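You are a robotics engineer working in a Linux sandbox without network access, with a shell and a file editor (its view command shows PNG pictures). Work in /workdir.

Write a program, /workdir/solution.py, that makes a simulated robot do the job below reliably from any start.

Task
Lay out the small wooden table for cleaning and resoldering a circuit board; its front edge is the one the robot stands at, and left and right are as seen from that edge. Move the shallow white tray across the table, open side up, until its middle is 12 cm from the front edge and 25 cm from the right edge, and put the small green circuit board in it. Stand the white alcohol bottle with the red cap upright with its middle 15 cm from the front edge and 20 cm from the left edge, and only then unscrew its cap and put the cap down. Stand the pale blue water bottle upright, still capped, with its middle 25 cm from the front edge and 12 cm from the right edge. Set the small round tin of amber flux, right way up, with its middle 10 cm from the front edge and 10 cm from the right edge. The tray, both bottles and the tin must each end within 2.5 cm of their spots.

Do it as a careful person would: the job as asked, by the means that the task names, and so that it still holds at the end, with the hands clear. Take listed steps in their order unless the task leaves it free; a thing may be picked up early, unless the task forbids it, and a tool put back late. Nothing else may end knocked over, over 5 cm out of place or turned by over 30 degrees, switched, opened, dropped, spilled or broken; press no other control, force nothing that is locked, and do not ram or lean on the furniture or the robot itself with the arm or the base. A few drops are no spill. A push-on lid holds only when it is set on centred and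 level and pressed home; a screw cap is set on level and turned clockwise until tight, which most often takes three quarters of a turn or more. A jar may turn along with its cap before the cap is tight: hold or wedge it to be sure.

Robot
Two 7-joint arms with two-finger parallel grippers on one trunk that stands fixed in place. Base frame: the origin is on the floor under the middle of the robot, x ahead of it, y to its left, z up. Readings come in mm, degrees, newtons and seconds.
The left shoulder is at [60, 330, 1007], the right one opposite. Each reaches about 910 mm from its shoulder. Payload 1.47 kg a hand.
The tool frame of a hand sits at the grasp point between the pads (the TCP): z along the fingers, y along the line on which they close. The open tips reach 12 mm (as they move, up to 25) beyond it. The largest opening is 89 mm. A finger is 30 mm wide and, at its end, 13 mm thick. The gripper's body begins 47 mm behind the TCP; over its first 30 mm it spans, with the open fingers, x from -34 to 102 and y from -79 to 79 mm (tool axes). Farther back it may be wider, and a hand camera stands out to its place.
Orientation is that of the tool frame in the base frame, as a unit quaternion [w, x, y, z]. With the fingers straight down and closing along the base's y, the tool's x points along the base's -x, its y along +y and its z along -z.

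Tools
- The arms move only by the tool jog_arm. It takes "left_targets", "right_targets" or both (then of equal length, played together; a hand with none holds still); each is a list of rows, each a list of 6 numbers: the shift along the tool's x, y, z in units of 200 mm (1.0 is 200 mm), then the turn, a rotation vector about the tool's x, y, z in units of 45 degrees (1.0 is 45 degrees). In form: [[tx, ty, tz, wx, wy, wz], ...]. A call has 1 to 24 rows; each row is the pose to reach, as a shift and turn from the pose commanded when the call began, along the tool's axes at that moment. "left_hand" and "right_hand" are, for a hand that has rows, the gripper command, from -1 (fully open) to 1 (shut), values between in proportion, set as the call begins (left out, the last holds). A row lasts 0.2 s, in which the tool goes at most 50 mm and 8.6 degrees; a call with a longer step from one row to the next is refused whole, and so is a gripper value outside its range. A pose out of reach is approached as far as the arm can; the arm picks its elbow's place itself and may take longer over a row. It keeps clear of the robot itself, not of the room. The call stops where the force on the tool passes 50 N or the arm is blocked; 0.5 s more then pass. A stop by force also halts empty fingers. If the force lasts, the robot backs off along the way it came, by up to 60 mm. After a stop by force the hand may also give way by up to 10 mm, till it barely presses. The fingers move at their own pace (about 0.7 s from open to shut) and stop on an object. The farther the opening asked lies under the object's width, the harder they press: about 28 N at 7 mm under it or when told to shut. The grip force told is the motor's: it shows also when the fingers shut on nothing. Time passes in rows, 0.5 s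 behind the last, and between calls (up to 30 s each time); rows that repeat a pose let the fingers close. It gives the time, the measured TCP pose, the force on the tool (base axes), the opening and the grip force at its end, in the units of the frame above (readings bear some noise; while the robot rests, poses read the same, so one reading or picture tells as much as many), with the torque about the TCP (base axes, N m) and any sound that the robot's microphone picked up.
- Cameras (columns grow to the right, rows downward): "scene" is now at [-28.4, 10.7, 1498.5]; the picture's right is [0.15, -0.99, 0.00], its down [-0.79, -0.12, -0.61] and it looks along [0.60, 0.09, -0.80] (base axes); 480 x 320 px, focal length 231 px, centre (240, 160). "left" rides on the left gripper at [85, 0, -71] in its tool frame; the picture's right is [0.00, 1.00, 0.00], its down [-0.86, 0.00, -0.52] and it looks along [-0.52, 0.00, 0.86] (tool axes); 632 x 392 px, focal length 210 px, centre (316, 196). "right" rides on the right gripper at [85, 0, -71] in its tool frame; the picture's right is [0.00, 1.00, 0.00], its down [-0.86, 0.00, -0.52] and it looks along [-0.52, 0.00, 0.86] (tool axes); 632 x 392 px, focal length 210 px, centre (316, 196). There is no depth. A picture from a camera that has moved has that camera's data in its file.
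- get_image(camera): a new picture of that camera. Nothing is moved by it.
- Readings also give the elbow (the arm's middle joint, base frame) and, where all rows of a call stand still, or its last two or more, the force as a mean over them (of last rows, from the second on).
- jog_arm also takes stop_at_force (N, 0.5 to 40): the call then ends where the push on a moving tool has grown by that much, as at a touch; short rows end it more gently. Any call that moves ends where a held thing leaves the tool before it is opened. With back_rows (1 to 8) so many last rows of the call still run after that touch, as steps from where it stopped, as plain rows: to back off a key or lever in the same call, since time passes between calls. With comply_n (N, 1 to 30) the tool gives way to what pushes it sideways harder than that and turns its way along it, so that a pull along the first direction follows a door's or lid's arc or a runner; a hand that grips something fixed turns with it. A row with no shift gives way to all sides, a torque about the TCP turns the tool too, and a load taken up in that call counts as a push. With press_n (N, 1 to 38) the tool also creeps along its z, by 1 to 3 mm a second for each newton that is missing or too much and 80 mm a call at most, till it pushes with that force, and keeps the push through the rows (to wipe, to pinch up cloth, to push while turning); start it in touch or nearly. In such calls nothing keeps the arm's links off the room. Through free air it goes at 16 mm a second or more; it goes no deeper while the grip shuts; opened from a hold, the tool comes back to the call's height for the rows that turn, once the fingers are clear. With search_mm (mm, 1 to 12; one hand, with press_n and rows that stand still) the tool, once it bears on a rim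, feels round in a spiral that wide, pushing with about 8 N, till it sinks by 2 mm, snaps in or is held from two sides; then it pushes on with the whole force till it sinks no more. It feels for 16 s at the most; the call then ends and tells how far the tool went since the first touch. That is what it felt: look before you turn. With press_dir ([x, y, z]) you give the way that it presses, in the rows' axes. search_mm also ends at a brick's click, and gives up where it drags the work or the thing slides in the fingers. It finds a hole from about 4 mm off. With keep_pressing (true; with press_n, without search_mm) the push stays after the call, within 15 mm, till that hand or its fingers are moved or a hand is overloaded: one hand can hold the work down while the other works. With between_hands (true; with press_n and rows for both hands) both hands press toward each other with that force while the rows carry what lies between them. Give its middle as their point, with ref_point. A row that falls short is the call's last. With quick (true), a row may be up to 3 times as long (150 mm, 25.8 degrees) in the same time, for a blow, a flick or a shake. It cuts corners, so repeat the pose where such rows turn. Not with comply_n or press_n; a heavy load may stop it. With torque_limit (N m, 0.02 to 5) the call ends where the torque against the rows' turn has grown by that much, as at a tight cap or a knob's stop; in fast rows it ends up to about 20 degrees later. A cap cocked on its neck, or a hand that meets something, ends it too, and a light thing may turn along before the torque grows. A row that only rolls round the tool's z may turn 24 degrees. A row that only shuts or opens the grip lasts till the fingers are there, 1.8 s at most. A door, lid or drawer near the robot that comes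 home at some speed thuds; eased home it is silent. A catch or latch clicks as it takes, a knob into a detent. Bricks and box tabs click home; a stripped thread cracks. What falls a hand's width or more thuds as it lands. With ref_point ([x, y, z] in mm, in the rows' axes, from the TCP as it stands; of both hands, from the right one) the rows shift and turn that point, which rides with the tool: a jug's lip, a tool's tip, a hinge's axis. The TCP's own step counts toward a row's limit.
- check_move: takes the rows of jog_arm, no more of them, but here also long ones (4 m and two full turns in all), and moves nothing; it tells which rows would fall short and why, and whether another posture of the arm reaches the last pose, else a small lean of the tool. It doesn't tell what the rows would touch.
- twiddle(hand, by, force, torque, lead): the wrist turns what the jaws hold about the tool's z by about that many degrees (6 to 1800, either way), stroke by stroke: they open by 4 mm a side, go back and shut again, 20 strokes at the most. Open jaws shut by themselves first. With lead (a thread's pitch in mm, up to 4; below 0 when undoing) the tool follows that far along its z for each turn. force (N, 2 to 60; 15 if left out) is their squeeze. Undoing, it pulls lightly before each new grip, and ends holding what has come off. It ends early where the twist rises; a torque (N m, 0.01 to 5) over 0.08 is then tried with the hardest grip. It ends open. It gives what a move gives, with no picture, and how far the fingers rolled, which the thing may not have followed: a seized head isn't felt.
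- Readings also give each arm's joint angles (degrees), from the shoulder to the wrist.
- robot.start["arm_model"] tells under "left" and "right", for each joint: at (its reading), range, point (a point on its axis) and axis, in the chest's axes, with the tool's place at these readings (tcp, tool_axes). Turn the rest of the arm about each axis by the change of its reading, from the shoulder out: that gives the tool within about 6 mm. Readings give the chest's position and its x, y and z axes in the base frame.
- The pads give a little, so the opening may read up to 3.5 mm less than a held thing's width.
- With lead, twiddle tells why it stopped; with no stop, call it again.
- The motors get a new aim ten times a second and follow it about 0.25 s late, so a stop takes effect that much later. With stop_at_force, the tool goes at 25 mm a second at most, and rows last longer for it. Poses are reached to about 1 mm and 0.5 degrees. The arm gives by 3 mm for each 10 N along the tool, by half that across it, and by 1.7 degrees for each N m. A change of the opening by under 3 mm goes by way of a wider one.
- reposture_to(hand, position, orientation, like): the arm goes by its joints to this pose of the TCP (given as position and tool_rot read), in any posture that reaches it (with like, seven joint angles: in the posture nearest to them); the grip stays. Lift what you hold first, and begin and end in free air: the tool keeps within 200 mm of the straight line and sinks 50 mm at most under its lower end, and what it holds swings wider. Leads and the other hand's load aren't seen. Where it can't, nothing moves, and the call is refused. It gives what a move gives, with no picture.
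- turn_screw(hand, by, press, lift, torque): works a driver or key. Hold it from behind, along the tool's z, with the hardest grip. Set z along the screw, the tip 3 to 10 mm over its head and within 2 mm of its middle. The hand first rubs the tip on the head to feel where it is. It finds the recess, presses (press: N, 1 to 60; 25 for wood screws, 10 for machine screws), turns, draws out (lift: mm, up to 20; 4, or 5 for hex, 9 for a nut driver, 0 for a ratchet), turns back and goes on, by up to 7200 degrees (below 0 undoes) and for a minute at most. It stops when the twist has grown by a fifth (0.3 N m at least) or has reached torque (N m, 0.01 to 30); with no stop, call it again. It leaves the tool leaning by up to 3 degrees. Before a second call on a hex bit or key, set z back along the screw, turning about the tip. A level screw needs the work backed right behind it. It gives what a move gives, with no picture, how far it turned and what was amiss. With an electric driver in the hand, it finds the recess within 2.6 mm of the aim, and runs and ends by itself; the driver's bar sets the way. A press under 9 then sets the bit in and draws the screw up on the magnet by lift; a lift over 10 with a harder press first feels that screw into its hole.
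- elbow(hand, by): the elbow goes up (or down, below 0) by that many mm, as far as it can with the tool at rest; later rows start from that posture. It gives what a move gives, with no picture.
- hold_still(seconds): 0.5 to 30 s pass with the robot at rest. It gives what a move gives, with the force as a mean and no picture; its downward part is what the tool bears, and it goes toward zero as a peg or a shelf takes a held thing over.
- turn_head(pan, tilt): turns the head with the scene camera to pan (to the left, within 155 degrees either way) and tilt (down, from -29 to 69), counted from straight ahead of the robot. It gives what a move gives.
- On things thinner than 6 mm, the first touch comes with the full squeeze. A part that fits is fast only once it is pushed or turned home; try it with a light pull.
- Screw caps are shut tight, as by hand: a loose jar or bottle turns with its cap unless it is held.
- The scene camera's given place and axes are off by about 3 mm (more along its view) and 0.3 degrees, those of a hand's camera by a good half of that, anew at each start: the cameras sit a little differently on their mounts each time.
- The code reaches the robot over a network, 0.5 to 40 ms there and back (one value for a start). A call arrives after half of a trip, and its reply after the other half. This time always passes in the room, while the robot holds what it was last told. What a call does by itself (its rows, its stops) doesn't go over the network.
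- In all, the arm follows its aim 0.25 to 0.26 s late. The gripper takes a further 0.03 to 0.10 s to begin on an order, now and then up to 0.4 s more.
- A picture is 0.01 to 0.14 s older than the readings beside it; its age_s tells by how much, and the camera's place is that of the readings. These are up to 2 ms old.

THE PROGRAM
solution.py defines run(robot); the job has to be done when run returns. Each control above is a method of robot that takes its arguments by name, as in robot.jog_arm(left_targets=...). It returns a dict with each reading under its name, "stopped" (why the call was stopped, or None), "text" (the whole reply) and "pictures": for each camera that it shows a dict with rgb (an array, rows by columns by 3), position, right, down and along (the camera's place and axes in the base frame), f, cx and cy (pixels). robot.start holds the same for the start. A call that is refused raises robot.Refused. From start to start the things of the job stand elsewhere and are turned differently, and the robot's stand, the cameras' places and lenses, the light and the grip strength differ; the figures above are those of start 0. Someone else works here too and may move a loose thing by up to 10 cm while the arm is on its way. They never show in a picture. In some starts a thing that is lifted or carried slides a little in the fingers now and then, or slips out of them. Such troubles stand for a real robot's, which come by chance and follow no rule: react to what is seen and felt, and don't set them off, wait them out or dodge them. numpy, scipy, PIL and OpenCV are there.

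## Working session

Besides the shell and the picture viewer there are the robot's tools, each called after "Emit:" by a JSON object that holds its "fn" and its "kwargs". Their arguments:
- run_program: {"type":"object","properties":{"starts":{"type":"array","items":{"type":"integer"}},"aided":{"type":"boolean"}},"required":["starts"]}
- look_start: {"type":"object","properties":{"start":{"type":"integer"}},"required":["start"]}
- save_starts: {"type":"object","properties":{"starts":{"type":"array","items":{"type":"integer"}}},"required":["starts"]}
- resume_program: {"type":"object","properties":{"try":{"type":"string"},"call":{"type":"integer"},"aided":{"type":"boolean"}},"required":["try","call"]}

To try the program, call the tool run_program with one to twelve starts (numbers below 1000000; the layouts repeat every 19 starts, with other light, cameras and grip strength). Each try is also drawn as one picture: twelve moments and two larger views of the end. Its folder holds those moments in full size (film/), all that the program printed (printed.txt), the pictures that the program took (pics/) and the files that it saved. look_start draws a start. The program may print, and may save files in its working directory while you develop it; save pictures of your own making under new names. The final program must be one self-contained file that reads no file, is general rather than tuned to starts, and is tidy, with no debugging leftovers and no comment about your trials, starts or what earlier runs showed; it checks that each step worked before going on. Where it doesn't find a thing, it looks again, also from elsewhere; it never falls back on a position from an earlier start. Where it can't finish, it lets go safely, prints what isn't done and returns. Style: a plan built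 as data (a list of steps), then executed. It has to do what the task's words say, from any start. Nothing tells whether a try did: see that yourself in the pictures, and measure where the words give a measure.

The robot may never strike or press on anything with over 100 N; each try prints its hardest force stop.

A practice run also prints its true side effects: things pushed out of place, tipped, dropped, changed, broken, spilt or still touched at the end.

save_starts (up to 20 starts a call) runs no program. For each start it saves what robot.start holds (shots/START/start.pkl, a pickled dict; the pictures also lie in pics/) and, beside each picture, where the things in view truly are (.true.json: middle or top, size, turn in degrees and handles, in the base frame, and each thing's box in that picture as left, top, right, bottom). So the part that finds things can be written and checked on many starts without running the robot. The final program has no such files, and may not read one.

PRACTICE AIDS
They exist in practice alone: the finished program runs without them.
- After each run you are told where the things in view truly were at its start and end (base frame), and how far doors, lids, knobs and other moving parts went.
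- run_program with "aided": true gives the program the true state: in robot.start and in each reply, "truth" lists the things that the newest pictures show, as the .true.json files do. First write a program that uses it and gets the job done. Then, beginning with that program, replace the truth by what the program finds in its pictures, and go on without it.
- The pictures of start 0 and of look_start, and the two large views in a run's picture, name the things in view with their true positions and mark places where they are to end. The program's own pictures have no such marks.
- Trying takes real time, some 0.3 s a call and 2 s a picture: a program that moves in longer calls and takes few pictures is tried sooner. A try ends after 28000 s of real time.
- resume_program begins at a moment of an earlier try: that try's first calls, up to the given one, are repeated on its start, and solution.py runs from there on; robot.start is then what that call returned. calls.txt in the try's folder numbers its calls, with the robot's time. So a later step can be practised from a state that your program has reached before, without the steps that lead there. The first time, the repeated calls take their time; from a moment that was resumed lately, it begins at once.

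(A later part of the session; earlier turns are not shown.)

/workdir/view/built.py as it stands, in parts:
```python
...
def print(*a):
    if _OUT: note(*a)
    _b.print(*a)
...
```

Emit:
{"fn": "run_program", "kwargs": {"starts": [209,210,211,212,213,214,215,216,217,218,219,220]}}

```text
start 209: the program ran to its end; ended at 265 s after 182 calls; force stops 0; side effects: none; picture: runs/035_start209/film.png
truly, at the start (base frame, mm): parts tray middle [551.0, 25.0, 768.0], turned -45.0 degrees; side table top [629.0, -177.0, 760.0], turned -45.0 degrees; bare logic board middle [466.0, -37.0, 761.0], turned -132.0 degrees; alcohol bottle middle [424.0, 212.0, 846.0], turned -45.0 degrees; side table middle [658.0, 49.0, 380.0], turned -45.0 degrees; distilled water bottle middle [819.0, -31.0, 846.0], turned 63.0 degrees; flux tin middle [407.0, -4.0, 767.0], turned 176.0 degrees; lid middle [424.0, 212.0, 927.0], turned -45.0 degrees
truly, at the end (base frame, mm): parts tray middle [592.0, -114.0, 768.0], turned -44.0 degrees; side table top [629.0, -177.0, 760.0], turned -45.0 degrees; bare logic board middle [589.0, -117.0, 765.0], turned -47.0 degrees; alcohol bottle middle [475.0, 47.0, 846.0], turned -57.0 degrees; side table middle [658.0, 49.0, 380.0], turned -45.0 degrees; distilled water bottle middle [772.0, -110.0, 846.0], turned 64.0 degrees; flux tin middle [679.0, -229.0, 767.0], turned 131.0 degrees
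set the tin on its spot: there is no room to take the tin
the table is laid out

start 210: the program ran to its end; ended at 282 s after 195 calls; force stops 0; side effects: none; picture: runs/035_start210/film.png
truly, at the start (base frame, mm): parts tray middle [689.0, 116.0, 768.0], turned -45.0 degrees; side table top [665.0, -212.0, 760.0], turned -45.0 degrees; bare logic board middle [503.0, -119.0, 761.0], turned 28.0 degrees; alcohol bottle middle [521.0, 72.0, 846.0], turned 113.0 degrees; side table middle [693.0, 14.0, 380.0], turned -45.0 degrees; distilled water bottle middle [865.0, -190.0, 846.0], turned -21.0 degrees; flux tin middle [326.0, 21.0, 767.0], turned -83.0 degrees; lid middle [521.0, 72.0, 927.0], turned 113.0 degrees
truly, at the end (base frame, mm): parts tray middle [629.0, -149.0, 768.0], turned -45.0 degrees; side table top [665.0, -212.0, 760.0], turned -45.0 degrees; bare logic board middle [628.0, -152.0, 765.0], turned 136.0 degrees; alcohol bottle middle [513.0, 9.0, 846.0], turned 114.0 degrees; side table middle [693.0, 14.0, 380.0], turned -45.0 degrees; distilled water bottle middle [811.0, -148.0, 846.0], turned -6.0 degrees; flux tin middle [721.0, -265.0, 767.0], turned -138.0 degrees
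put the board in the tray: the board slipped out of the fingers
the table is laid out

start 211: the program ran to its end; ended at 260 s after 190 calls; force stops 0; side effects: none; picture: runs/035_start211/film.png
truly, at the start (base frame, mm): parts tray middle [500.0, 52.0, 768.0], turned -45.0 degrees; side table top [629.0, -177.0, 760.0], turned -45.0 degrees; bare logic board middle [417.0, -50.0, 761.0], turned -32.0 degrees; alcohol bottle middle [473.0, 224.0, 846.0], turned 178.0 degrees; side table middle [658.0, 50.0, 380.0], turned -45.0 degrees; distilled water bottle middle [639.0, 186.0, 846.0], turned -38.0 degrees; flux tin middle [379.0, 93.0, 767.0], turned 61.0 degrees; lid middle [473.0, 224.0, 927.0], turned 178.0 degrees; lid middle [639.0, 186.0, 927.0], turned -38.0 degrees
truly, at the end (base frame, mm): parts tray middle [596.0, -111.0, 768.0], turned -43.0 degrees; side table top [629.0, -177.0, 760.0], turned -45.0 degrees; bare logic board middle [599.0, -112.0, 765.0], turned -43.0 degrees; alcohol bottle middle [482.0, 51.0, 846.0], turned 161.0 degrees; side table middle [658.0, 50.0, 380.0], turned -45.0 degrees; distilled water bottle middle [777.0, -108.0, 846.0], turned -68.0 degrees; flux tin middle [684.0, -229.0, 767.0], turned 46.0 degrees
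set the tray on its spot: the tray is not where it was
the table is laid out

start 212: the program ran to its end; ended at 246 s after 173 calls; force stops 0; side effects: none; picture: runs/035_start212/film.png
truly, at the start (base frame, mm): parts tray middle [506.0, 92.0, 768.0], turned -45.0 degrees; side table top [665.0, -141.0, 760.0], turned -45.0 degrees; bare logic board middle [421.0, 30.0, 761.0], turned 137.0 degrees; alcohol bottle middle [469.0, 211.0, 846.0], turned -133.0 degrees; side table middle [693.0, 85.0, 380.0], turned -45.0 degrees; distilled water bottle middle [776.0, -43.0, 846.0], turned -130.0 degrees; flux tin middle [375.0, 132.0, 767.0], turned -70.0 degrees; lid middle [469.0, 211.0, 927.0], turned -133.0 degrees; lid middle [776.0, -43.0, 927.0], turned -130.0 degrees
truly, at the end (base frame, mm): parts tray middle [632.0, -77.0, 768.0], turned -45.0 degrees; side table top [665.0, -141.0, 760.0], turned -45.0 degrees; bare logic board middle [636.0, -80.0, 765.0], turned 134.0 degrees; alcohol bottle middle [517.0, 80.0, 846.0], turned -149.0 degrees; side table middle [693.0, 85.0, 380.0], turned -45.0 degrees; distilled water bottle middle [815.0, -78.0, 846.0], turned -130.0 degrees; flux tin middle [725.0, -198.0, 767.0], turned -116.0 degrees
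the table is laid out

start 213: the program ran to its end; ended at 253 s after 175 calls; force stops 0; side effects: none; picture: runs/035_start213/film.png
truly, at the start (base frame, mm): parts tray middle [656.0, 70.0, 768.0], turned -45.0 degrees; side table top [665.0, -212.0, 760.0], turned -45.0 degrees; bare logic board middle [490.0, -91.0, 761.0], turned 39.0 degrees; alcohol bottle middle [515.0, 164.0, 846.0], turned 87.0 degrees; side table middle [693.0, 14.0, 380.0], turned -45.0 degrees; distilled water bottle middle [902.0, -118.0, 846.0], turned -24.0 degrees; flux tin middle [416.0, 66.0, 767.0], turned 56.0 degrees; lid middle [515.0, 164.0, 927.0], turned 87.0 degrees
truly, at the end (base frame, mm): parts tray middle [627.0, -145.0, 768.0], turned -45.0 degrees; side table top [665.0, -212.0, 760.0], turned -45.0 degrees; bare logic board middle [627.0, -145.0, 765.0], turned 134.0 degrees; alcohol bottle middle [511.0, 11.0, 846.0], turned 72.0 degrees; side table middle [693.0, 14.0, 380.0], turned -45.0 degrees; distilled water bottle middle [811.0, -146.0, 846.0], turned -24.0 degrees; flux tin middle [723.0, -266.0, 767.0], turned 26.0 degrees
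the table is laid out

start 214: the program ran to its end; ended at 287 s after 214 calls; force stops 0; side effects: none; picture: runs/035_start214/film.png
truly, at the start (base frame, mm): parts tray middle [520.0, 11.0, 768.0], turned -45.0 degrees; side table top [629.0, -177.0, 760.0], turned -45.0 degrees; bare logic board middle [482.0, -80.0, 761.0], turned -158.0 degrees; alcohol bottle middle [562.0, 229.0, 846.0], turned -161.0 degrees; side table middle [658.0, 50.0, 380.0], turned -45.0 degrees; distilled water bottle middle [749.0, 70.0, 846.0], turned -44.0 degrees; flux tin middle [425.0, 196.0, 767.0], turned 49.0 degrees; lid middle [562.0, 229.0, 927.0], turned -161.0 degrees; lid middle [749.0, 70.0, 927.0], turned -44.0 degrees
truly, at the end (base frame, mm): parts tray middle [595.0, -122.0, 768.0], turned -45.0 degrees; side table top [629.0, -177.0, 760.0], turned -45.0 degrees; bare logic board middle [599.0, -120.0, 765.0], turned 134.0 degrees; alcohol bottle middle [479.0, 40.0, 846.0], turned -175.0 degrees; side table middle [658.0, 50.0, 380.0], turned -45.0 degrees; distilled water bottle middle [782.0, -115.0, 846.0], turned -62.0 degrees; flux tin middle [688.0, -234.0, 767.0], turned -6.0 degrees
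set the water bottle on its spot: the water bottle slipped out of the fingers
set the tin on its spot: the right arm was stopped in row 8 (right hand): the held thing left the tool; the commanded pose is now the measured one
the table is laid out

start 215: the program ran to its end; ended at 258 s after 185 calls; force stops 0; side effects: none; picture: runs/035_start215/film.png
truly, at the start (base frame, mm): parts tray middle [490.0, -13.0, 768.0], turned -45.0 degrees; side table top [629.0, -177.0, 760.0], turned -45.0 degrees; bare logic board middle [468.0, -86.0, 761.0], turned -45.0 degrees; alcohol bottle middle [424.0, 107.0, 846.0], turned -10.0 degrees; side table middle [658.0, 50.0, 380.0], turned -45.0 degrees; distilled water bottle middle [805.0, -85.0, 846.0], turned -147.0 degrees; flux tin middle [347.0, 49.0, 767.0], turned -131.0 degrees; lid middle [424.0, 107.0, 927.0], turned -10.0 degrees; lid middle [805.0, -85.0, 927.0], turned -147.0 degrees
truly, at the end (base frame, mm): parts tray middle [595.0, -103.0, 768.0], turned -45.0 degrees; side table top [629.0, -177.0, 760.0], turned -45.0 degrees; bare logic board middle [593.0, -104.0, 765.0], turned -46.0 degrees; alcohol bottle middle [483.0, 46.0, 846.0], turned -11.0 degrees; side table middle [658.0, 50.0, 380.0], turned -45.0 degrees; distilled water bottle middle [780.0, -112.0, 846.0], turned -147.0 degrees; flux tin middle [689.0, -234.0, 767.0], turned -180.0 degrees
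set the tray on its spot: the tray is not where it was
set the tray on its spot: the tray slipped out of the fingers
the table is laid out

start 216: the program ran to its end; ended at 278 s after 209 calls; force stops 0; side effects: none; picture: runs/035_start216/film.png
truly, at the start (base frame, mm): parts tray middle [599.0, 18.0, 768.0], turned -45.0 degrees; side table top [665.0, -212.0, 760.0], turned -45.0 degrees; bare logic board middle [446.0, -92.0, 761.0], turned -29.0 degrees; alcohol bottle middle [510.0, -27.0, 846.0], turned -37.0 degrees; side table middle [693.0, 14.0, 380.0], turned -45.0 degrees; distilled water bottle middle [845.0, -167.0, 846.0], turned 152.0 degrees; flux tin middle [405.0, 93.0, 767.0], turned 110.0 degrees; lid middle [510.0, -27.0, 927.0], turned -37.0 degrees
truly, at the end (base frame, mm): parts tray middle [630.0, -150.0, 768.0], turned -46.0 degrees; side table top [665.0, -212.0, 760.0], turned -45.0 degrees; bare logic board middle [629.0, -150.0, 765.0], turned -46.0 degrees; alcohol bottle middle [514.0, 8.0, 846.0], turned -37.0 degrees; side table middle [693.0, 14.0, 380.0], turned -45.0 degrees; distilled water bottle middle [811.0, -145.0, 846.0], turned 152.0 degrees; flux tin middle [721.0, -269.0, 767.0], turned 79.0 degrees
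set the tray on its spot: there is no room to take the tray
the table is laid out

start 217: the program ran to its end; ended at 244 s after 175 calls; force stops 0; side effects: none; picture: runs/035_start217/film.png
truly, at the start (base frame, mm): parts tray middle [492.0, -27.0, 768.0], turned -45.0 degrees; side table top [629.0, -177.0, 760.0], turned -45.0 degrees; bare logic board middle [462.0, -80.0, 761.0], turned -45.0 degrees; alcohol bottle middle [504.0, 155.0, 846.0], turned 91.0 degrees; side table middle [658.0, 50.0, 380.0], turned -45.0 degrees; distilled water bottle middle [844.0, -69.0, 846.0], turned 109.0 degrees; flux tin middle [371.0, 15.0, 767.0], turned -40.0 degrees; lid middle [504.0, 155.0, 927.0], turned 91.0 degrees
truly, at the end (base frame, mm): parts tray middle [591.0, -109.0, 768.0], turned -45.0 degrees; side table top [629.0, -177.0, 760.0], turned -45.0 degrees; bare logic board middle [593.0, -108.0, 765.0], turned -45.0 degrees; alcohol bottle middle [477.0, 44.0, 846.0], turned 77.0 degrees; side table middle [658.0, 50.0, 380.0], turned -45.0 degrees; distilled water bottle middle [777.0, -118.0, 846.0], turned 110.0 degrees; flux tin middle [686.0, -235.0, 767.0], turned -86.0 degrees
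the table is laid out

start 218: the program ran to its end; ended at 350 s after 250 calls; force stops 0; side effects: none; picture: runs/035_start218/film.png
truly, at the start (base frame, mm): parts tray middle [471.0, 75.0, 768.0], turned -45.0 degrees; side table top [629.0, -106.0, 760.0], turned -45.0 degrees; bare logic board middle [394.0, 25.0, 761.0], turned -152.0 degrees; alcohol bottle middle [523.0, 319.0, 846.0], turned -136.0 degrees; side table middle [658.0, 120.0, 380.0], turned -45.0 degrees; distilled water bottle middle [789.0, 144.0, 846.0], turned -19.0 degrees; flux tin middle [431.0, 218.0, 767.0], turned -46.0 degrees; lid middle [523.0, 319.0, 927.0], turned -136.0 degrees; lid middle [789.0, 144.0, 927.0], turned -19.0 degrees
truly, at the end (base frame, mm): parts tray middle [597.0, -40.0, 768.0], turned -44.0 degrees; side table top [629.0, -106.0, 760.0], turned -45.0 degrees; bare logic board middle [598.0, -41.0, 765.0], turned -134.0 degrees; alcohol bottle middle [482.0, 116.0, 846.0], turned -166.0 degrees; side table middle [658.0, 120.0, 380.0], turned -45.0 degrees; distilled water bottle middle [778.0, -40.0, 846.0], turned -25.0 degrees; flux tin middle [686.0, -159.0, 767.0], turned -31.0 degrees
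set the tray on its spot: the tray slipped out of the fingers
put the board in the tray: the right arm was stopped in row 3 (right hand): the held thing left the tool; the commanded pose is now the measured one
unscrew the cap of the alcohol bottle and put it down: there is no room to take the alcohol bottle
set the water bottle on its spot: the left arm was stopped in row 13 (left hand): the held thing left the tool; the commanded pose is now the measured one
the table is laid out

start 219: the program ran to its end; ended at 248 s after 173 calls; force stops 0; side effects: none; picture: runs/035_start219/film.png
truly, at the start (base frame, mm): parts tray middle [535.0, 107.0, 768.0], turned -45.0 degrees; side table top [629.0, -177.0, 760.0], turned -45.0 degrees; bare logic board middle [404.0, -67.0, 761.0], turned -42.0 degrees; alcohol bottle middle [489.0, 240.0, 846.0], turned -130.0 degrees; side table middle [658.0, 50.0, 380.0], turned -45.0 degrees; distilled water bottle middle [791.0, 18.0, 846.0], turned 128.0 degrees; flux tin middle [410.0, 180.0, 767.0], turned -69.0 degrees; lid middle [489.0, 240.0, 927.0], turned -130.0 degrees
truly, at the end (base frame, mm): parts tray middle [594.0, -113.0, 768.0], turned -44.0 degrees; side table top [629.0, -177.0, 760.0], turned -45.0 degrees; bare logic board middle [590.0, -117.0, 765.0], turned -45.0 degrees; alcohol bottle middle [479.0, 47.0, 846.0], turned -145.0 degrees; side table middle [658.0, 50.0, 380.0], turned -45.0 degrees; distilled water bottle middle [771.0, -110.0, 846.0], turned 114.0 degrees; flux tin middle [680.0, -234.0, 767.0], turned -114.0 degrees
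the table is laid out

start 220: the program ran to its end; ended at 254 s after 195 calls; force stops 0; side effects: none; picture: runs/035_start220/film.png
truly, at the start (base frame, mm): parts tray middle [575.0, -19.0, 768.0], turned -45.0 degrees; side table top [629.0, -177.0, 760.0], turned -45.0 degrees; bare logic board middle [488.0, -73.0, 761.0], turned 83.0 degrees; alcohol bottle middle [610.0, 147.0, 846.0], turned -42.0 degrees; side table middle [658.0, 50.0, 380.0], turned -45.0 degrees; distilled water bottle middle [890.0, -45.0, 846.0], turned 151.0 degrees; flux tin middle [358.0, 79.0, 767.0], turned -137.0 degrees; lid middle [610.0, 147.0, 927.0], turned -42.0 degrees
truly, at the end (base frame, mm): parts tray middle [594.0, -114.0, 768.0], turned -45.0 degrees; side table top [629.0, -177.0, 760.0], turned -45.0 degrees; bare logic board middle [593.0, -116.0, 765.0], turned 135.0 degrees; alcohol bottle middle [480.0, 46.0, 846.0], turned -58.0 degrees; side table middle [658.0, 50.0, 380.0], turned -45.0 degrees; distilled water bottle middle [777.0, -115.0, 846.0], turned 151.0 degrees; flux tin middle [686.0, -234.0, 767.0], turned -150.0 degrees
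the table is laid out
```

```bash
cd /workdir && export OMP_NUM_THREADS=1 OPENBLAS_NUM_THREADS=1 && cat dev/ends.py && timeout 200 python3 dev/ends.py 035; ls runs/035_start218; cat runs/035_start218/printed.txt | head -20
```

```text
import sys,glob,cv2,numpy as np,os
ims=[]
for d in sorted(glob.glob(f'/workdir/runs/{sys.argv[1]}_*')):
    f=sorted(glob.glob(d+'/pics/*_scene.png'))[-1]
    im=cv2.imread(f); h,w=im.shape[:2]
    import json
    c=json.load(open(f[:-4]+'.json'))
    hsv=cv2.cvtColor(im,cv2.COLOR_BGR2HSV); m=((hsv[...,0]>5)&(hsv[...,0]<22)&(hsv[...,1]>90)&(hsv[...,2]>70)).astype(np.uint8)
    n,l,st,ce=cv2.connectedComponentsWithStats(cv2.morphologyEx(m,cv2.MORPH_CLOSE,np.ones((7,7))))
    k=1+np.argmax(st[1:,4]); x,y=ce[k]
    x0=int(np.clip(x-105,0,w-210)); y0=int(np.clip(y-85,0,h-160))
    im=cv2.resize(im[y0:y0+160,x0:x0+210],None,fx=2,fy=2,interpolation=cv2.INTER_CUBIC)
    cv2.putText(im,os.path.basename(d),(4,16),0,0.6,(0,255,255),2); ims.append(im)
while len(ims)%4: ims.append(ims[0]*0)
cv2.imwrite('/workdir/view/ends.png',np.vstack([np.hstack(ims[i:i+4]) for i in range(0,len(ims),4)]))
calls.txt
film
film.png
pics
printed.txt
solution.py
set the tray on its spot: the tray slipped out of the fingers
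put the board in the tray: the right arm was stopped in row 3 (right hand): the held thing left the tool; the commanded pose is now the measured one
unscrew the cap of the alcohol bottle and put it down: there is no room to take the alcohol bottle
set the water bottle on its spot: the left arm was stopped in row 13 (left hand): the held thing left the tool; the commanded pose is now the measured one
the table is laid out
```

View /workdir/view/ends.png

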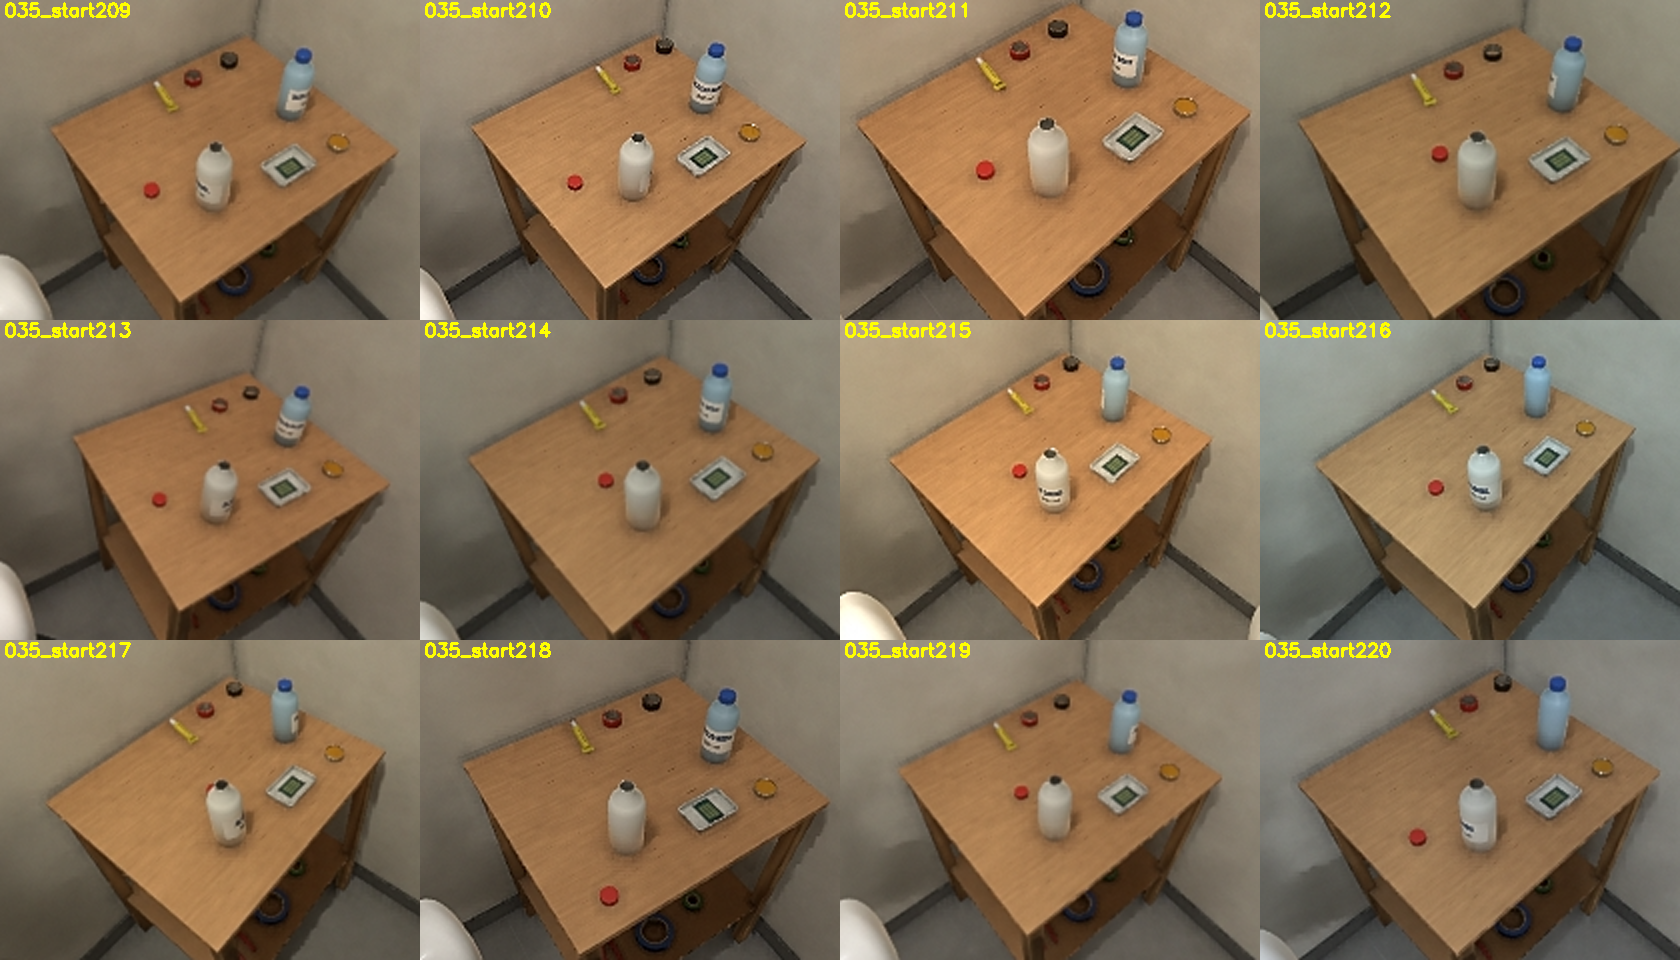

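Emit:
{"fn": "run_program", "kwargs": {"starts": [221,222,223,224,225,226,227,319,414,5003,77778,123457]}}

```text
start 221: the program ran to its end; ended at 251 s after 174 calls; force stops 0; side effects: none; picture: runs/036_start221/film.png
truly, at the start (base frame, mm): parts tray middle [580.0, 91.0, 768.0], turned -45.0 degrees; side table top [629.0, -177.0, 760.0], turned -45.0 degrees; bare logic board middle [497.0, 39.0, 761.0], turned 50.0 degrees; alcohol bottle middle [437.0, 215.0, 846.0], turned 148.0 degrees; side table middle [658.0, 50.0, 380.0], turned -45.0 degrees; distilled water bottle middle [656.0, 180.0, 846.0], turned -77.0 degrees; flux tin middle [341.0, 92.0, 767.0], turned 115.0 degrees; lid middle [437.0, 215.0, 927.0], turned 148.0 degrees; lid middle [656.0, 180.0, 927.0], turned -77.0 degrees
truly, at the end (base frame, mm): parts tray middle [597.0, -111.0, 768.0], turned -45.0 degrees; side table top [629.0, -177.0, 760.0], turned -45.0 degrees; bare logic board middle [596.0, -116.0, 765.0], turned 135.0 degrees; alcohol bottle middle [480.0, 49.0, 846.0], turned 134.0 degrees; side table middle [658.0, 50.0, 380.0], turned -45.0 degrees; distilled water bottle middle [780.0, -118.0, 846.0], turned -107.0 degrees; flux tin middle [687.0, -233.0, 767.0], turned 69.0 degrees
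the table is laid out

start 222: the program ran to its end; ended at 275 s after 195 calls; force stops 0; side effects: none; picture: runs/036_start222/film.png
truly, at the start (base frame, mm): parts tray middle [684.0, 206.0, 768.0], turned -45.0 degrees; side table top [629.0, -177.0, 760.0], turned -45.0 degrees; bare logic board middle [556.0, 66.0, 761.0], turned 8.0 degrees; alcohol bottle middle [449.0, 238.0, 846.0], turned -102.0 degrees; side table middle [658.0, 49.0, 380.0], turned -45.0 degrees; distilled water bottle middle [722.0, 9.0, 846.0], turned -105.0 degrees; flux tin middle [375.0, 139.0, 767.0], turned -18.0 degrees; lid middle [449.0, 238.0, 927.0], turned -102.0 degrees; lid middle [722.0, 9.0, 927.0], turned -105.0 degrees
truly, at the end (base frame, mm): parts tray middle [596.0, -111.0, 768.0], turned -45.0 degrees; side table top [629.0, -177.0, 760.0], turned -45.0 degrees; bare logic board middle [599.0, -114.0, 765.0], turned -45.0 degrees; alcohol bottle middle [481.0, 42.0, 846.0], turned -117.0 degrees; side table middle [658.0, 49.0, 380.0], turned -45.0 degrees; distilled water bottle middle [780.0, -113.0, 846.0], turned -121.0 degrees; flux tin middle [688.0, -233.0, 767.0], turned -79.0 degrees
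set the water bottle on its spot: the right arm was stopped in row 9 (right hand): the held thing left the tool; the commanded pose is now the measured one
the table is laid out

start 223: the program ran to its end; ended at 236 s after 170 calls; force stops 0; side effects: none; picture: runs/036_start223/film.png
truly, at the start (base frame, mm): parts tray middle [564.0, 25.0, 768.0], turned -45.0 degrees; side table top [629.0, -177.0, 760.0], turned -45.0 degrees; bare logic board middle [472.0, -79.0, 761.0], turned -99.0 degrees; alcohol bottle middle [462.0, 239.0, 846.0], turned 54.0 degrees; side table middle [658.0, 50.0, 380.0], turned -45.0 degrees; distilled water bottle middle [767.0, 2.0, 846.0], turned -13.0 degrees; flux tin middle [308.0, 91.0, 767.0], turned 128.0 degrees; lid middle [462.0, 239.0, 927.0], turned 54.0 degrees
truly, at the end (base frame, mm): parts tray middle [593.0, -110.0, 768.0], turned -44.0 degrees; side table top [629.0, -177.0, 760.0], turned -45.0 degrees; bare logic board middle [595.0, -112.0, 765.0], turned -45.0 degrees; alcohol bottle middle [478.0, 45.0, 846.0], turned 40.0 degrees; side table middle [658.0, 50.0, 380.0], turned -45.0 degrees; distilled water bottle middle [776.0, -110.0, 846.0], turned -28.0 degrees; flux tin middle [684.0, -231.0, 767.0], turned 84.0 degrees
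the table is laid out

start 224: the program ran to its end; ended at 255 s after 170 calls; force stops 0; side effects: none; picture: runs/036_start224/film.png
truly, at the start (base frame, mm): parts tray middle [623.0, -385.0, 768.0], turned -90.0 degrees; side table top [320.0, -570.0, 760.0], turned -90.0 degrees; bare logic board middle [306.0, -394.0, 761.0], turned 12.0 degrees; alcohol bottle middle [529.0, -258.0, 846.0], turned -167.0 degrees; side table middle [500.0, -430.0, 380.0], turned -90.0 degrees; distilled water bottle middle [593.0, -708.0, 846.0], turned 22.0 degrees; flux tin middle [517.0, -176.0, 767.0], turned -100.0 degrees; lid middle [529.0, -258.0, 927.0], turned -167.0 degrees; lid middle [593.0, -708.0, 927.0], turned 22.0 degrees
truly, at the end (base frame, mm): parts tray middle [341.0, -501.0, 768.0], turned -90.0 degrees; side table top [320.0, -570.0, 760.0], turned -90.0 degrees; bare logic board middle [338.0, -501.0, 765.0], turned 89.0 degrees; alcohol bottle middle [370.0, -314.0, 846.0], turned 177.0 degrees; side table middle [500.0, -430.0, 380.0], turned -90.0 degrees; distilled water bottle middle [471.0, -630.0, 846.0], turned 21.0 degrees; flux tin middle [324.0, -652.0, 767.0], turned -159.0 degrees; lid middle [471.0, -630.0, 927.0], turned 21.0 degrees
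the table is laid out

start 225: the program ran to its end; ended at 245 s after 172 calls; force stops 0; side effects: none; picture: runs/036_start225/film.png
truly, at the start (base frame, mm): parts tray middle [574.0, 123.0, 768.0], turned -45.0 degrees; side table top [629.0, -177.0, 760.0], turned -45.0 degrees; bare logic board middle [486.0, 69.0, 761.0], turned 25.0 degrees; alcohol bottle middle [442.0, 180.0, 846.0], turned 155.0 degrees; side table middle [658.0, 50.0, 380.0], turned -45.0 degrees; distilled water bottle middle [696.0, -20.0, 846.0], turned 29.0 degrees; flux tin middle [362.0, 35.0, 767.0], turned -140.0 degrees; lid middle [442.0, 180.0, 927.0], turned 155.0 degrees; lid middle [696.0, -20.0, 927.0], turned 29.0 degrees
truly, at the end (base frame, mm): parts tray middle [592.0, -110.0, 768.0], turned -45.0 degrees; side table top [629.0, -177.0, 760.0], turned -45.0 degrees; bare logic board middle [595.0, -108.0, 765.0], turned -45.0 degrees; alcohol bottle middle [483.0, 47.0, 846.0], turned 140.0 degrees; side table middle [658.0, 50.0, 380.0], turned -45.0 degrees; distilled water bottle middle [777.0, -112.0, 846.0], turned 14.0 degrees; flux tin middle [690.0, -230.0, 767.0], turned 178.0 degrees
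the table is laid out

start 226: the program ran to its end; ended at 249 s after 173 calls; force stops 0; side effects: none; picture: runs/036_start226/film.png
truly, at the start (base frame, mm): parts tray middle [605.0, -72.0, 768.0], turned -45.0 degrees; side table top [665.0, -212.0, 760.0], turned -45.0 degrees; bare logic board middle [512.0, -130.0, 761.0], turned -45.0 degrees; alcohol bottle middle [526.0, 111.0, 846.0], turned -45.0 degrees; side table middle [693.0, 14.0, 380.0], turned -45.0 degrees; distilled water bottle middle [891.0, -70.0, 846.0], turned -57.0 degrees; flux tin middle [409.0, 52.0, 767.0], turned -135.0 degrees; lid middle [526.0, 111.0, 927.0], turned -45.0 degrees
truly, at the end (base frame, mm): parts tray middle [628.0, -147.0, 768.0], turned -45.0 degrees; side table top [665.0, -212.0, 760.0], turned -45.0 degrees; bare logic board middle [626.0, -149.0, 765.0], turned -45.0 degrees; alcohol bottle middle [514.0, 6.0, 846.0], turned -46.0 degrees; side table middle [693.0, 14.0, 380.0], turned -45.0 degrees; distilled water bottle middle [813.0, -144.0, 846.0], turned -57.0 degrees; flux tin middle [716.0, -269.0, 767.0], turned -165.0 degrees
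the table is laid out

start 227: the program ran to its end; ended at 249 s after 174 calls; force stops 0; side effects: none; picture: runs/036_start227/film.png
truly, at the start (base frame, mm): parts tray middle [684.0, 193.0, 768.0], turned -45.0 degrees; side table top [665.0, -141.0, 760.0], turned -45.0 degrees; bare logic board middle [605.0, 108.0, 761.0], turned -43.0 degrees; alcohol bottle middle [507.0, 168.0, 846.0], turned 22.0 degrees; side table middle [693.0, 85.0, 380.0], turned -45.0 degrees; distilled water bottle middle [846.0, 19.0, 846.0], turned 180.0 degrees; flux tin middle [312.0, 107.0, 767.0], turned 92.0 degrees; lid middle [507.0, 168.0, 927.0], turned 22.0 degrees
truly, at the end (base frame, mm): parts tray middle [625.0, -73.0, 768.0], turned -45.0 degrees; side table top [665.0, -141.0, 760.0], turned -45.0 degrees; bare logic board middle [628.0, -73.0, 765.0], turned -135.0 degrees; alcohol bottle middle [513.0, 82.0, 846.0], turned 8.0 degrees; side table middle [693.0, 85.0, 380.0], turned -45.0 degrees; distilled water bottle middle [809.0, -74.0, 846.0], turned 165.0 degrees; flux tin middle [718.0, -197.0, 767.0], turned 48.0 degrees
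the table is laid out

start 319: the program ran to its end; ended at 284 s after 189 calls; force stops 0; side effects: none; picture: runs/036_start319/film.png
truly, at the start (base frame, mm): parts tray middle [623.0, -385.0, 768.0], turned -90.0 degrees; side table top [320.0, -570.0, 760.0], turned -90.0 degrees; bare logic board middle [306.0, -394.0, 761.0], turned 12.0 degrees; alcohol bottle middle [529.0, -258.0, 846.0], turned -167.0 degrees; side table middle [500.0, -430.0, 380.0], turned -90.0 degrees; distilled water bottle middle [593.0, -708.0, 846.0], turned 22.0 degrees; flux tin middle [517.0, -176.0, 767.0], turned -100.0 degrees; lid middle [529.0, -258.0, 927.0], turned -167.0 degrees; lid middle [593.0, -708.0, 927.0], turned 22.0 degrees
truly, at the end (base frame, mm): parts tray middle [343.0, -500.0, 768.0], turned -91.0 degrees; side table top [320.0, -570.0, 760.0], turned -90.0 degrees; bare logic board middle [340.0, -498.0, 765.0], turned 90.0 degrees; alcohol bottle middle [371.0, -310.0, 846.0], turned 177.0 degrees; side table middle [500.0, -430.0, 380.0], turned -90.0 degrees; distilled water bottle middle [470.0, -628.0, 846.0], turned 21.0 degrees; flux tin middle [322.0, -649.0, 767.0], turned -178.0 degrees; lid middle [470.0, -628.0, 927.0], turned 21.0 degrees
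set the tin on its spot: the tin is not where it was
the table is laid out

start 414: the program ran to its end; ended at 371 s after 239 calls; force stops 0; side effects: none; picture: runs/036_start414/film.png
truly, at the start (base frame, mm): parts tray middle [623.0, -385.0, 768.0], turned -90.0 degrees; side table top [320.0, -570.0, 760.0], turned -90.0 degrees; bare logic board middle [306.0, -394.0, 761.0], turned 12.0 degrees; alcohol bottle middle [529.0, -258.0, 846.0], turned -167.0 degrees; side table middle [500.0, -430.0, 380.0], turned -90.0 degrees; distilled water bottle middle [593.0, -708.0, 846.0], turned 22.0 degrees; flux tin middle [517.0, -176.0, 767.0], turned -100.0 degrees; lid middle [529.0, -258.0, 927.0], turned -167.0 degrees; lid middle [593.0, -708.0, 927.0], turned 22.0 degrees
truly, at the end (base frame, mm): parts tray middle [342.0, -502.0, 768.0], turned -75.0 degrees; side table top [320.0, -570.0, 760.0], turned -90.0 degrees; bare logic board middle [335.0, -503.0, 765.0], turned 106.0 degrees; alcohol bottle middle [372.0, -313.0, 846.0], turned 177.0 degrees; side table middle [500.0, -430.0, 380.0], turned -90.0 degrees; distilled water bottle middle [468.0, -631.0, 846.0], turned 21.0 degrees; flux tin middle [321.0, -649.0, 767.0], turned -69.0 degrees; lid middle [468.0, -631.0, 927.0], turned 21.0 degrees
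put the board in the tray: the right arm was stopped in row 7 (right hand): the held thing left the tool; the commanded pose is now the measured one
the table is laid out

start 5003: the program ran to its end; ended at 251 s after 189 calls; force stops 0; side effects: none; picture: runs/036_start5003/film.png
truly, at the start (base frame, mm): parts tray middle [490.0, -13.0, 768.0], turned -45.0 degrees; side table top [629.0, -177.0, 760.0], turned -45.0 degrees; bare logic board middle [468.0, -86.0, 761.0], turned -45.0 degrees; alcohol bottle middle [424.0, 107.0, 846.0], turned -10.0 degrees; side table middle [658.0, 50.0, 380.0], turned -45.0 degrees; distilled water bottle middle [805.0, -85.0, 846.0], turned -147.0 degrees; flux tin middle [347.0, 49.0, 767.0], turned -131.0 degrees; lid middle [424.0, 107.0, 927.0], turned -10.0 degrees
truly, at the end (base frame, mm): parts tray middle [592.0, -109.0, 768.0], turned -46.0 degrees; side table top [629.0, -177.0, 760.0], turned -45.0 degrees; bare logic board middle [588.0, -110.0, 765.0], turned -45.0 degrees; alcohol bottle middle [488.0, 47.0, 846.0], turned -10.0 degrees; side table middle [658.0, 50.0, 380.0], turned -45.0 degrees; distilled water bottle middle [778.0, -114.0, 846.0], turned -148.0 degrees; flux tin middle [687.0, -230.0, 767.0], turned -177.0 degrees
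set the tray on its spot: the tray is not where it was
the table is laid out

start 77778: the program ran to its end; ended at 261 s after 191 calls; force stops 0; side effects: none; picture: runs/036_start77778/film.png
truly, at the start (base frame, mm): parts tray middle [575.0, -19.0, 768.0], turned -45.0 degrees; side table top [629.0, -177.0, 760.0], turned -45.0 degrees; bare logic board middle [488.0, -73.0, 761.0], turned 83.0 degrees; alcohol bottle middle [610.0, 147.0, 846.0], turned -42.0 degrees; side table middle [658.0, 50.0, 380.0], turned -45.0 degrees; distilled water bottle middle [890.0, -45.0, 846.0], turned 151.0 degrees; flux tin middle [358.0, 79.0, 767.0], turned -137.0 degrees; lid middle [610.0, 147.0, 927.0], turned -42.0 degrees
truly, at the end (base frame, mm): parts tray middle [596.0, -112.0, 768.0], turned -41.0 degrees; side table top [629.0, -177.0, 760.0], turned -45.0 degrees; bare logic board middle [596.0, -114.0, 765.0], turned 139.0 degrees; alcohol bottle middle [481.0, 45.0, 846.0], turned -55.0 degrees; side table middle [658.0, 50.0, 380.0], turned -45.0 degrees; distilled water bottle middle [778.0, -115.0, 846.0], turned 151.0 degrees; flux tin middle [687.0, -232.0, 767.0], turned -152.0 degrees
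set the tray on its spot: the tray is not where it was
the table is laid out

start 123457: the program ran to its end; ended at 237 s after 172 calls; force stops 0; side effects: none; picture: runs/036_start123457/film.png
truly, at the start (base frame, mm): parts tray middle [564.0, 25.0, 768.0], turned -45.0 degrees; side table top [629.0, -177.0, 760.0], turned -45.0 degrees; bare logic board middle [472.0, -79.0, 761.0], turned -99.0 degrees; alcohol bottle middle [462.0, 239.0, 846.0], turned 54.0 degrees; side table middle [658.0, 50.0, 380.0], turned -45.0 degrees; distilled water bottle middle [767.0, 2.0, 846.0], turned -13.0 degrees; flux tin middle [308.0, 91.0, 767.0], turned 128.0 degrees; lid middle [462.0, 239.0, 927.0], turned 54.0 degrees
truly, at the end (base frame, mm): parts tray middle [595.0, -115.0, 768.0], turned -45.0 degrees; side table top [629.0, -177.0, 760.0], turned -45.0 degrees; bare logic board middle [594.0, -114.0, 765.0], turned -45.0 degrees; alcohol bottle middle [483.0, 44.0, 846.0], turned 40.0 degrees; side table middle [658.0, 50.0, 380.0], turned -45.0 degrees; distilled water bottle middle [777.0, -112.0, 846.0], turned -28.0 degrees; flux tin middle [689.0, -231.0, 767.0], turned 84.0 degrees
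the table is laid out
```

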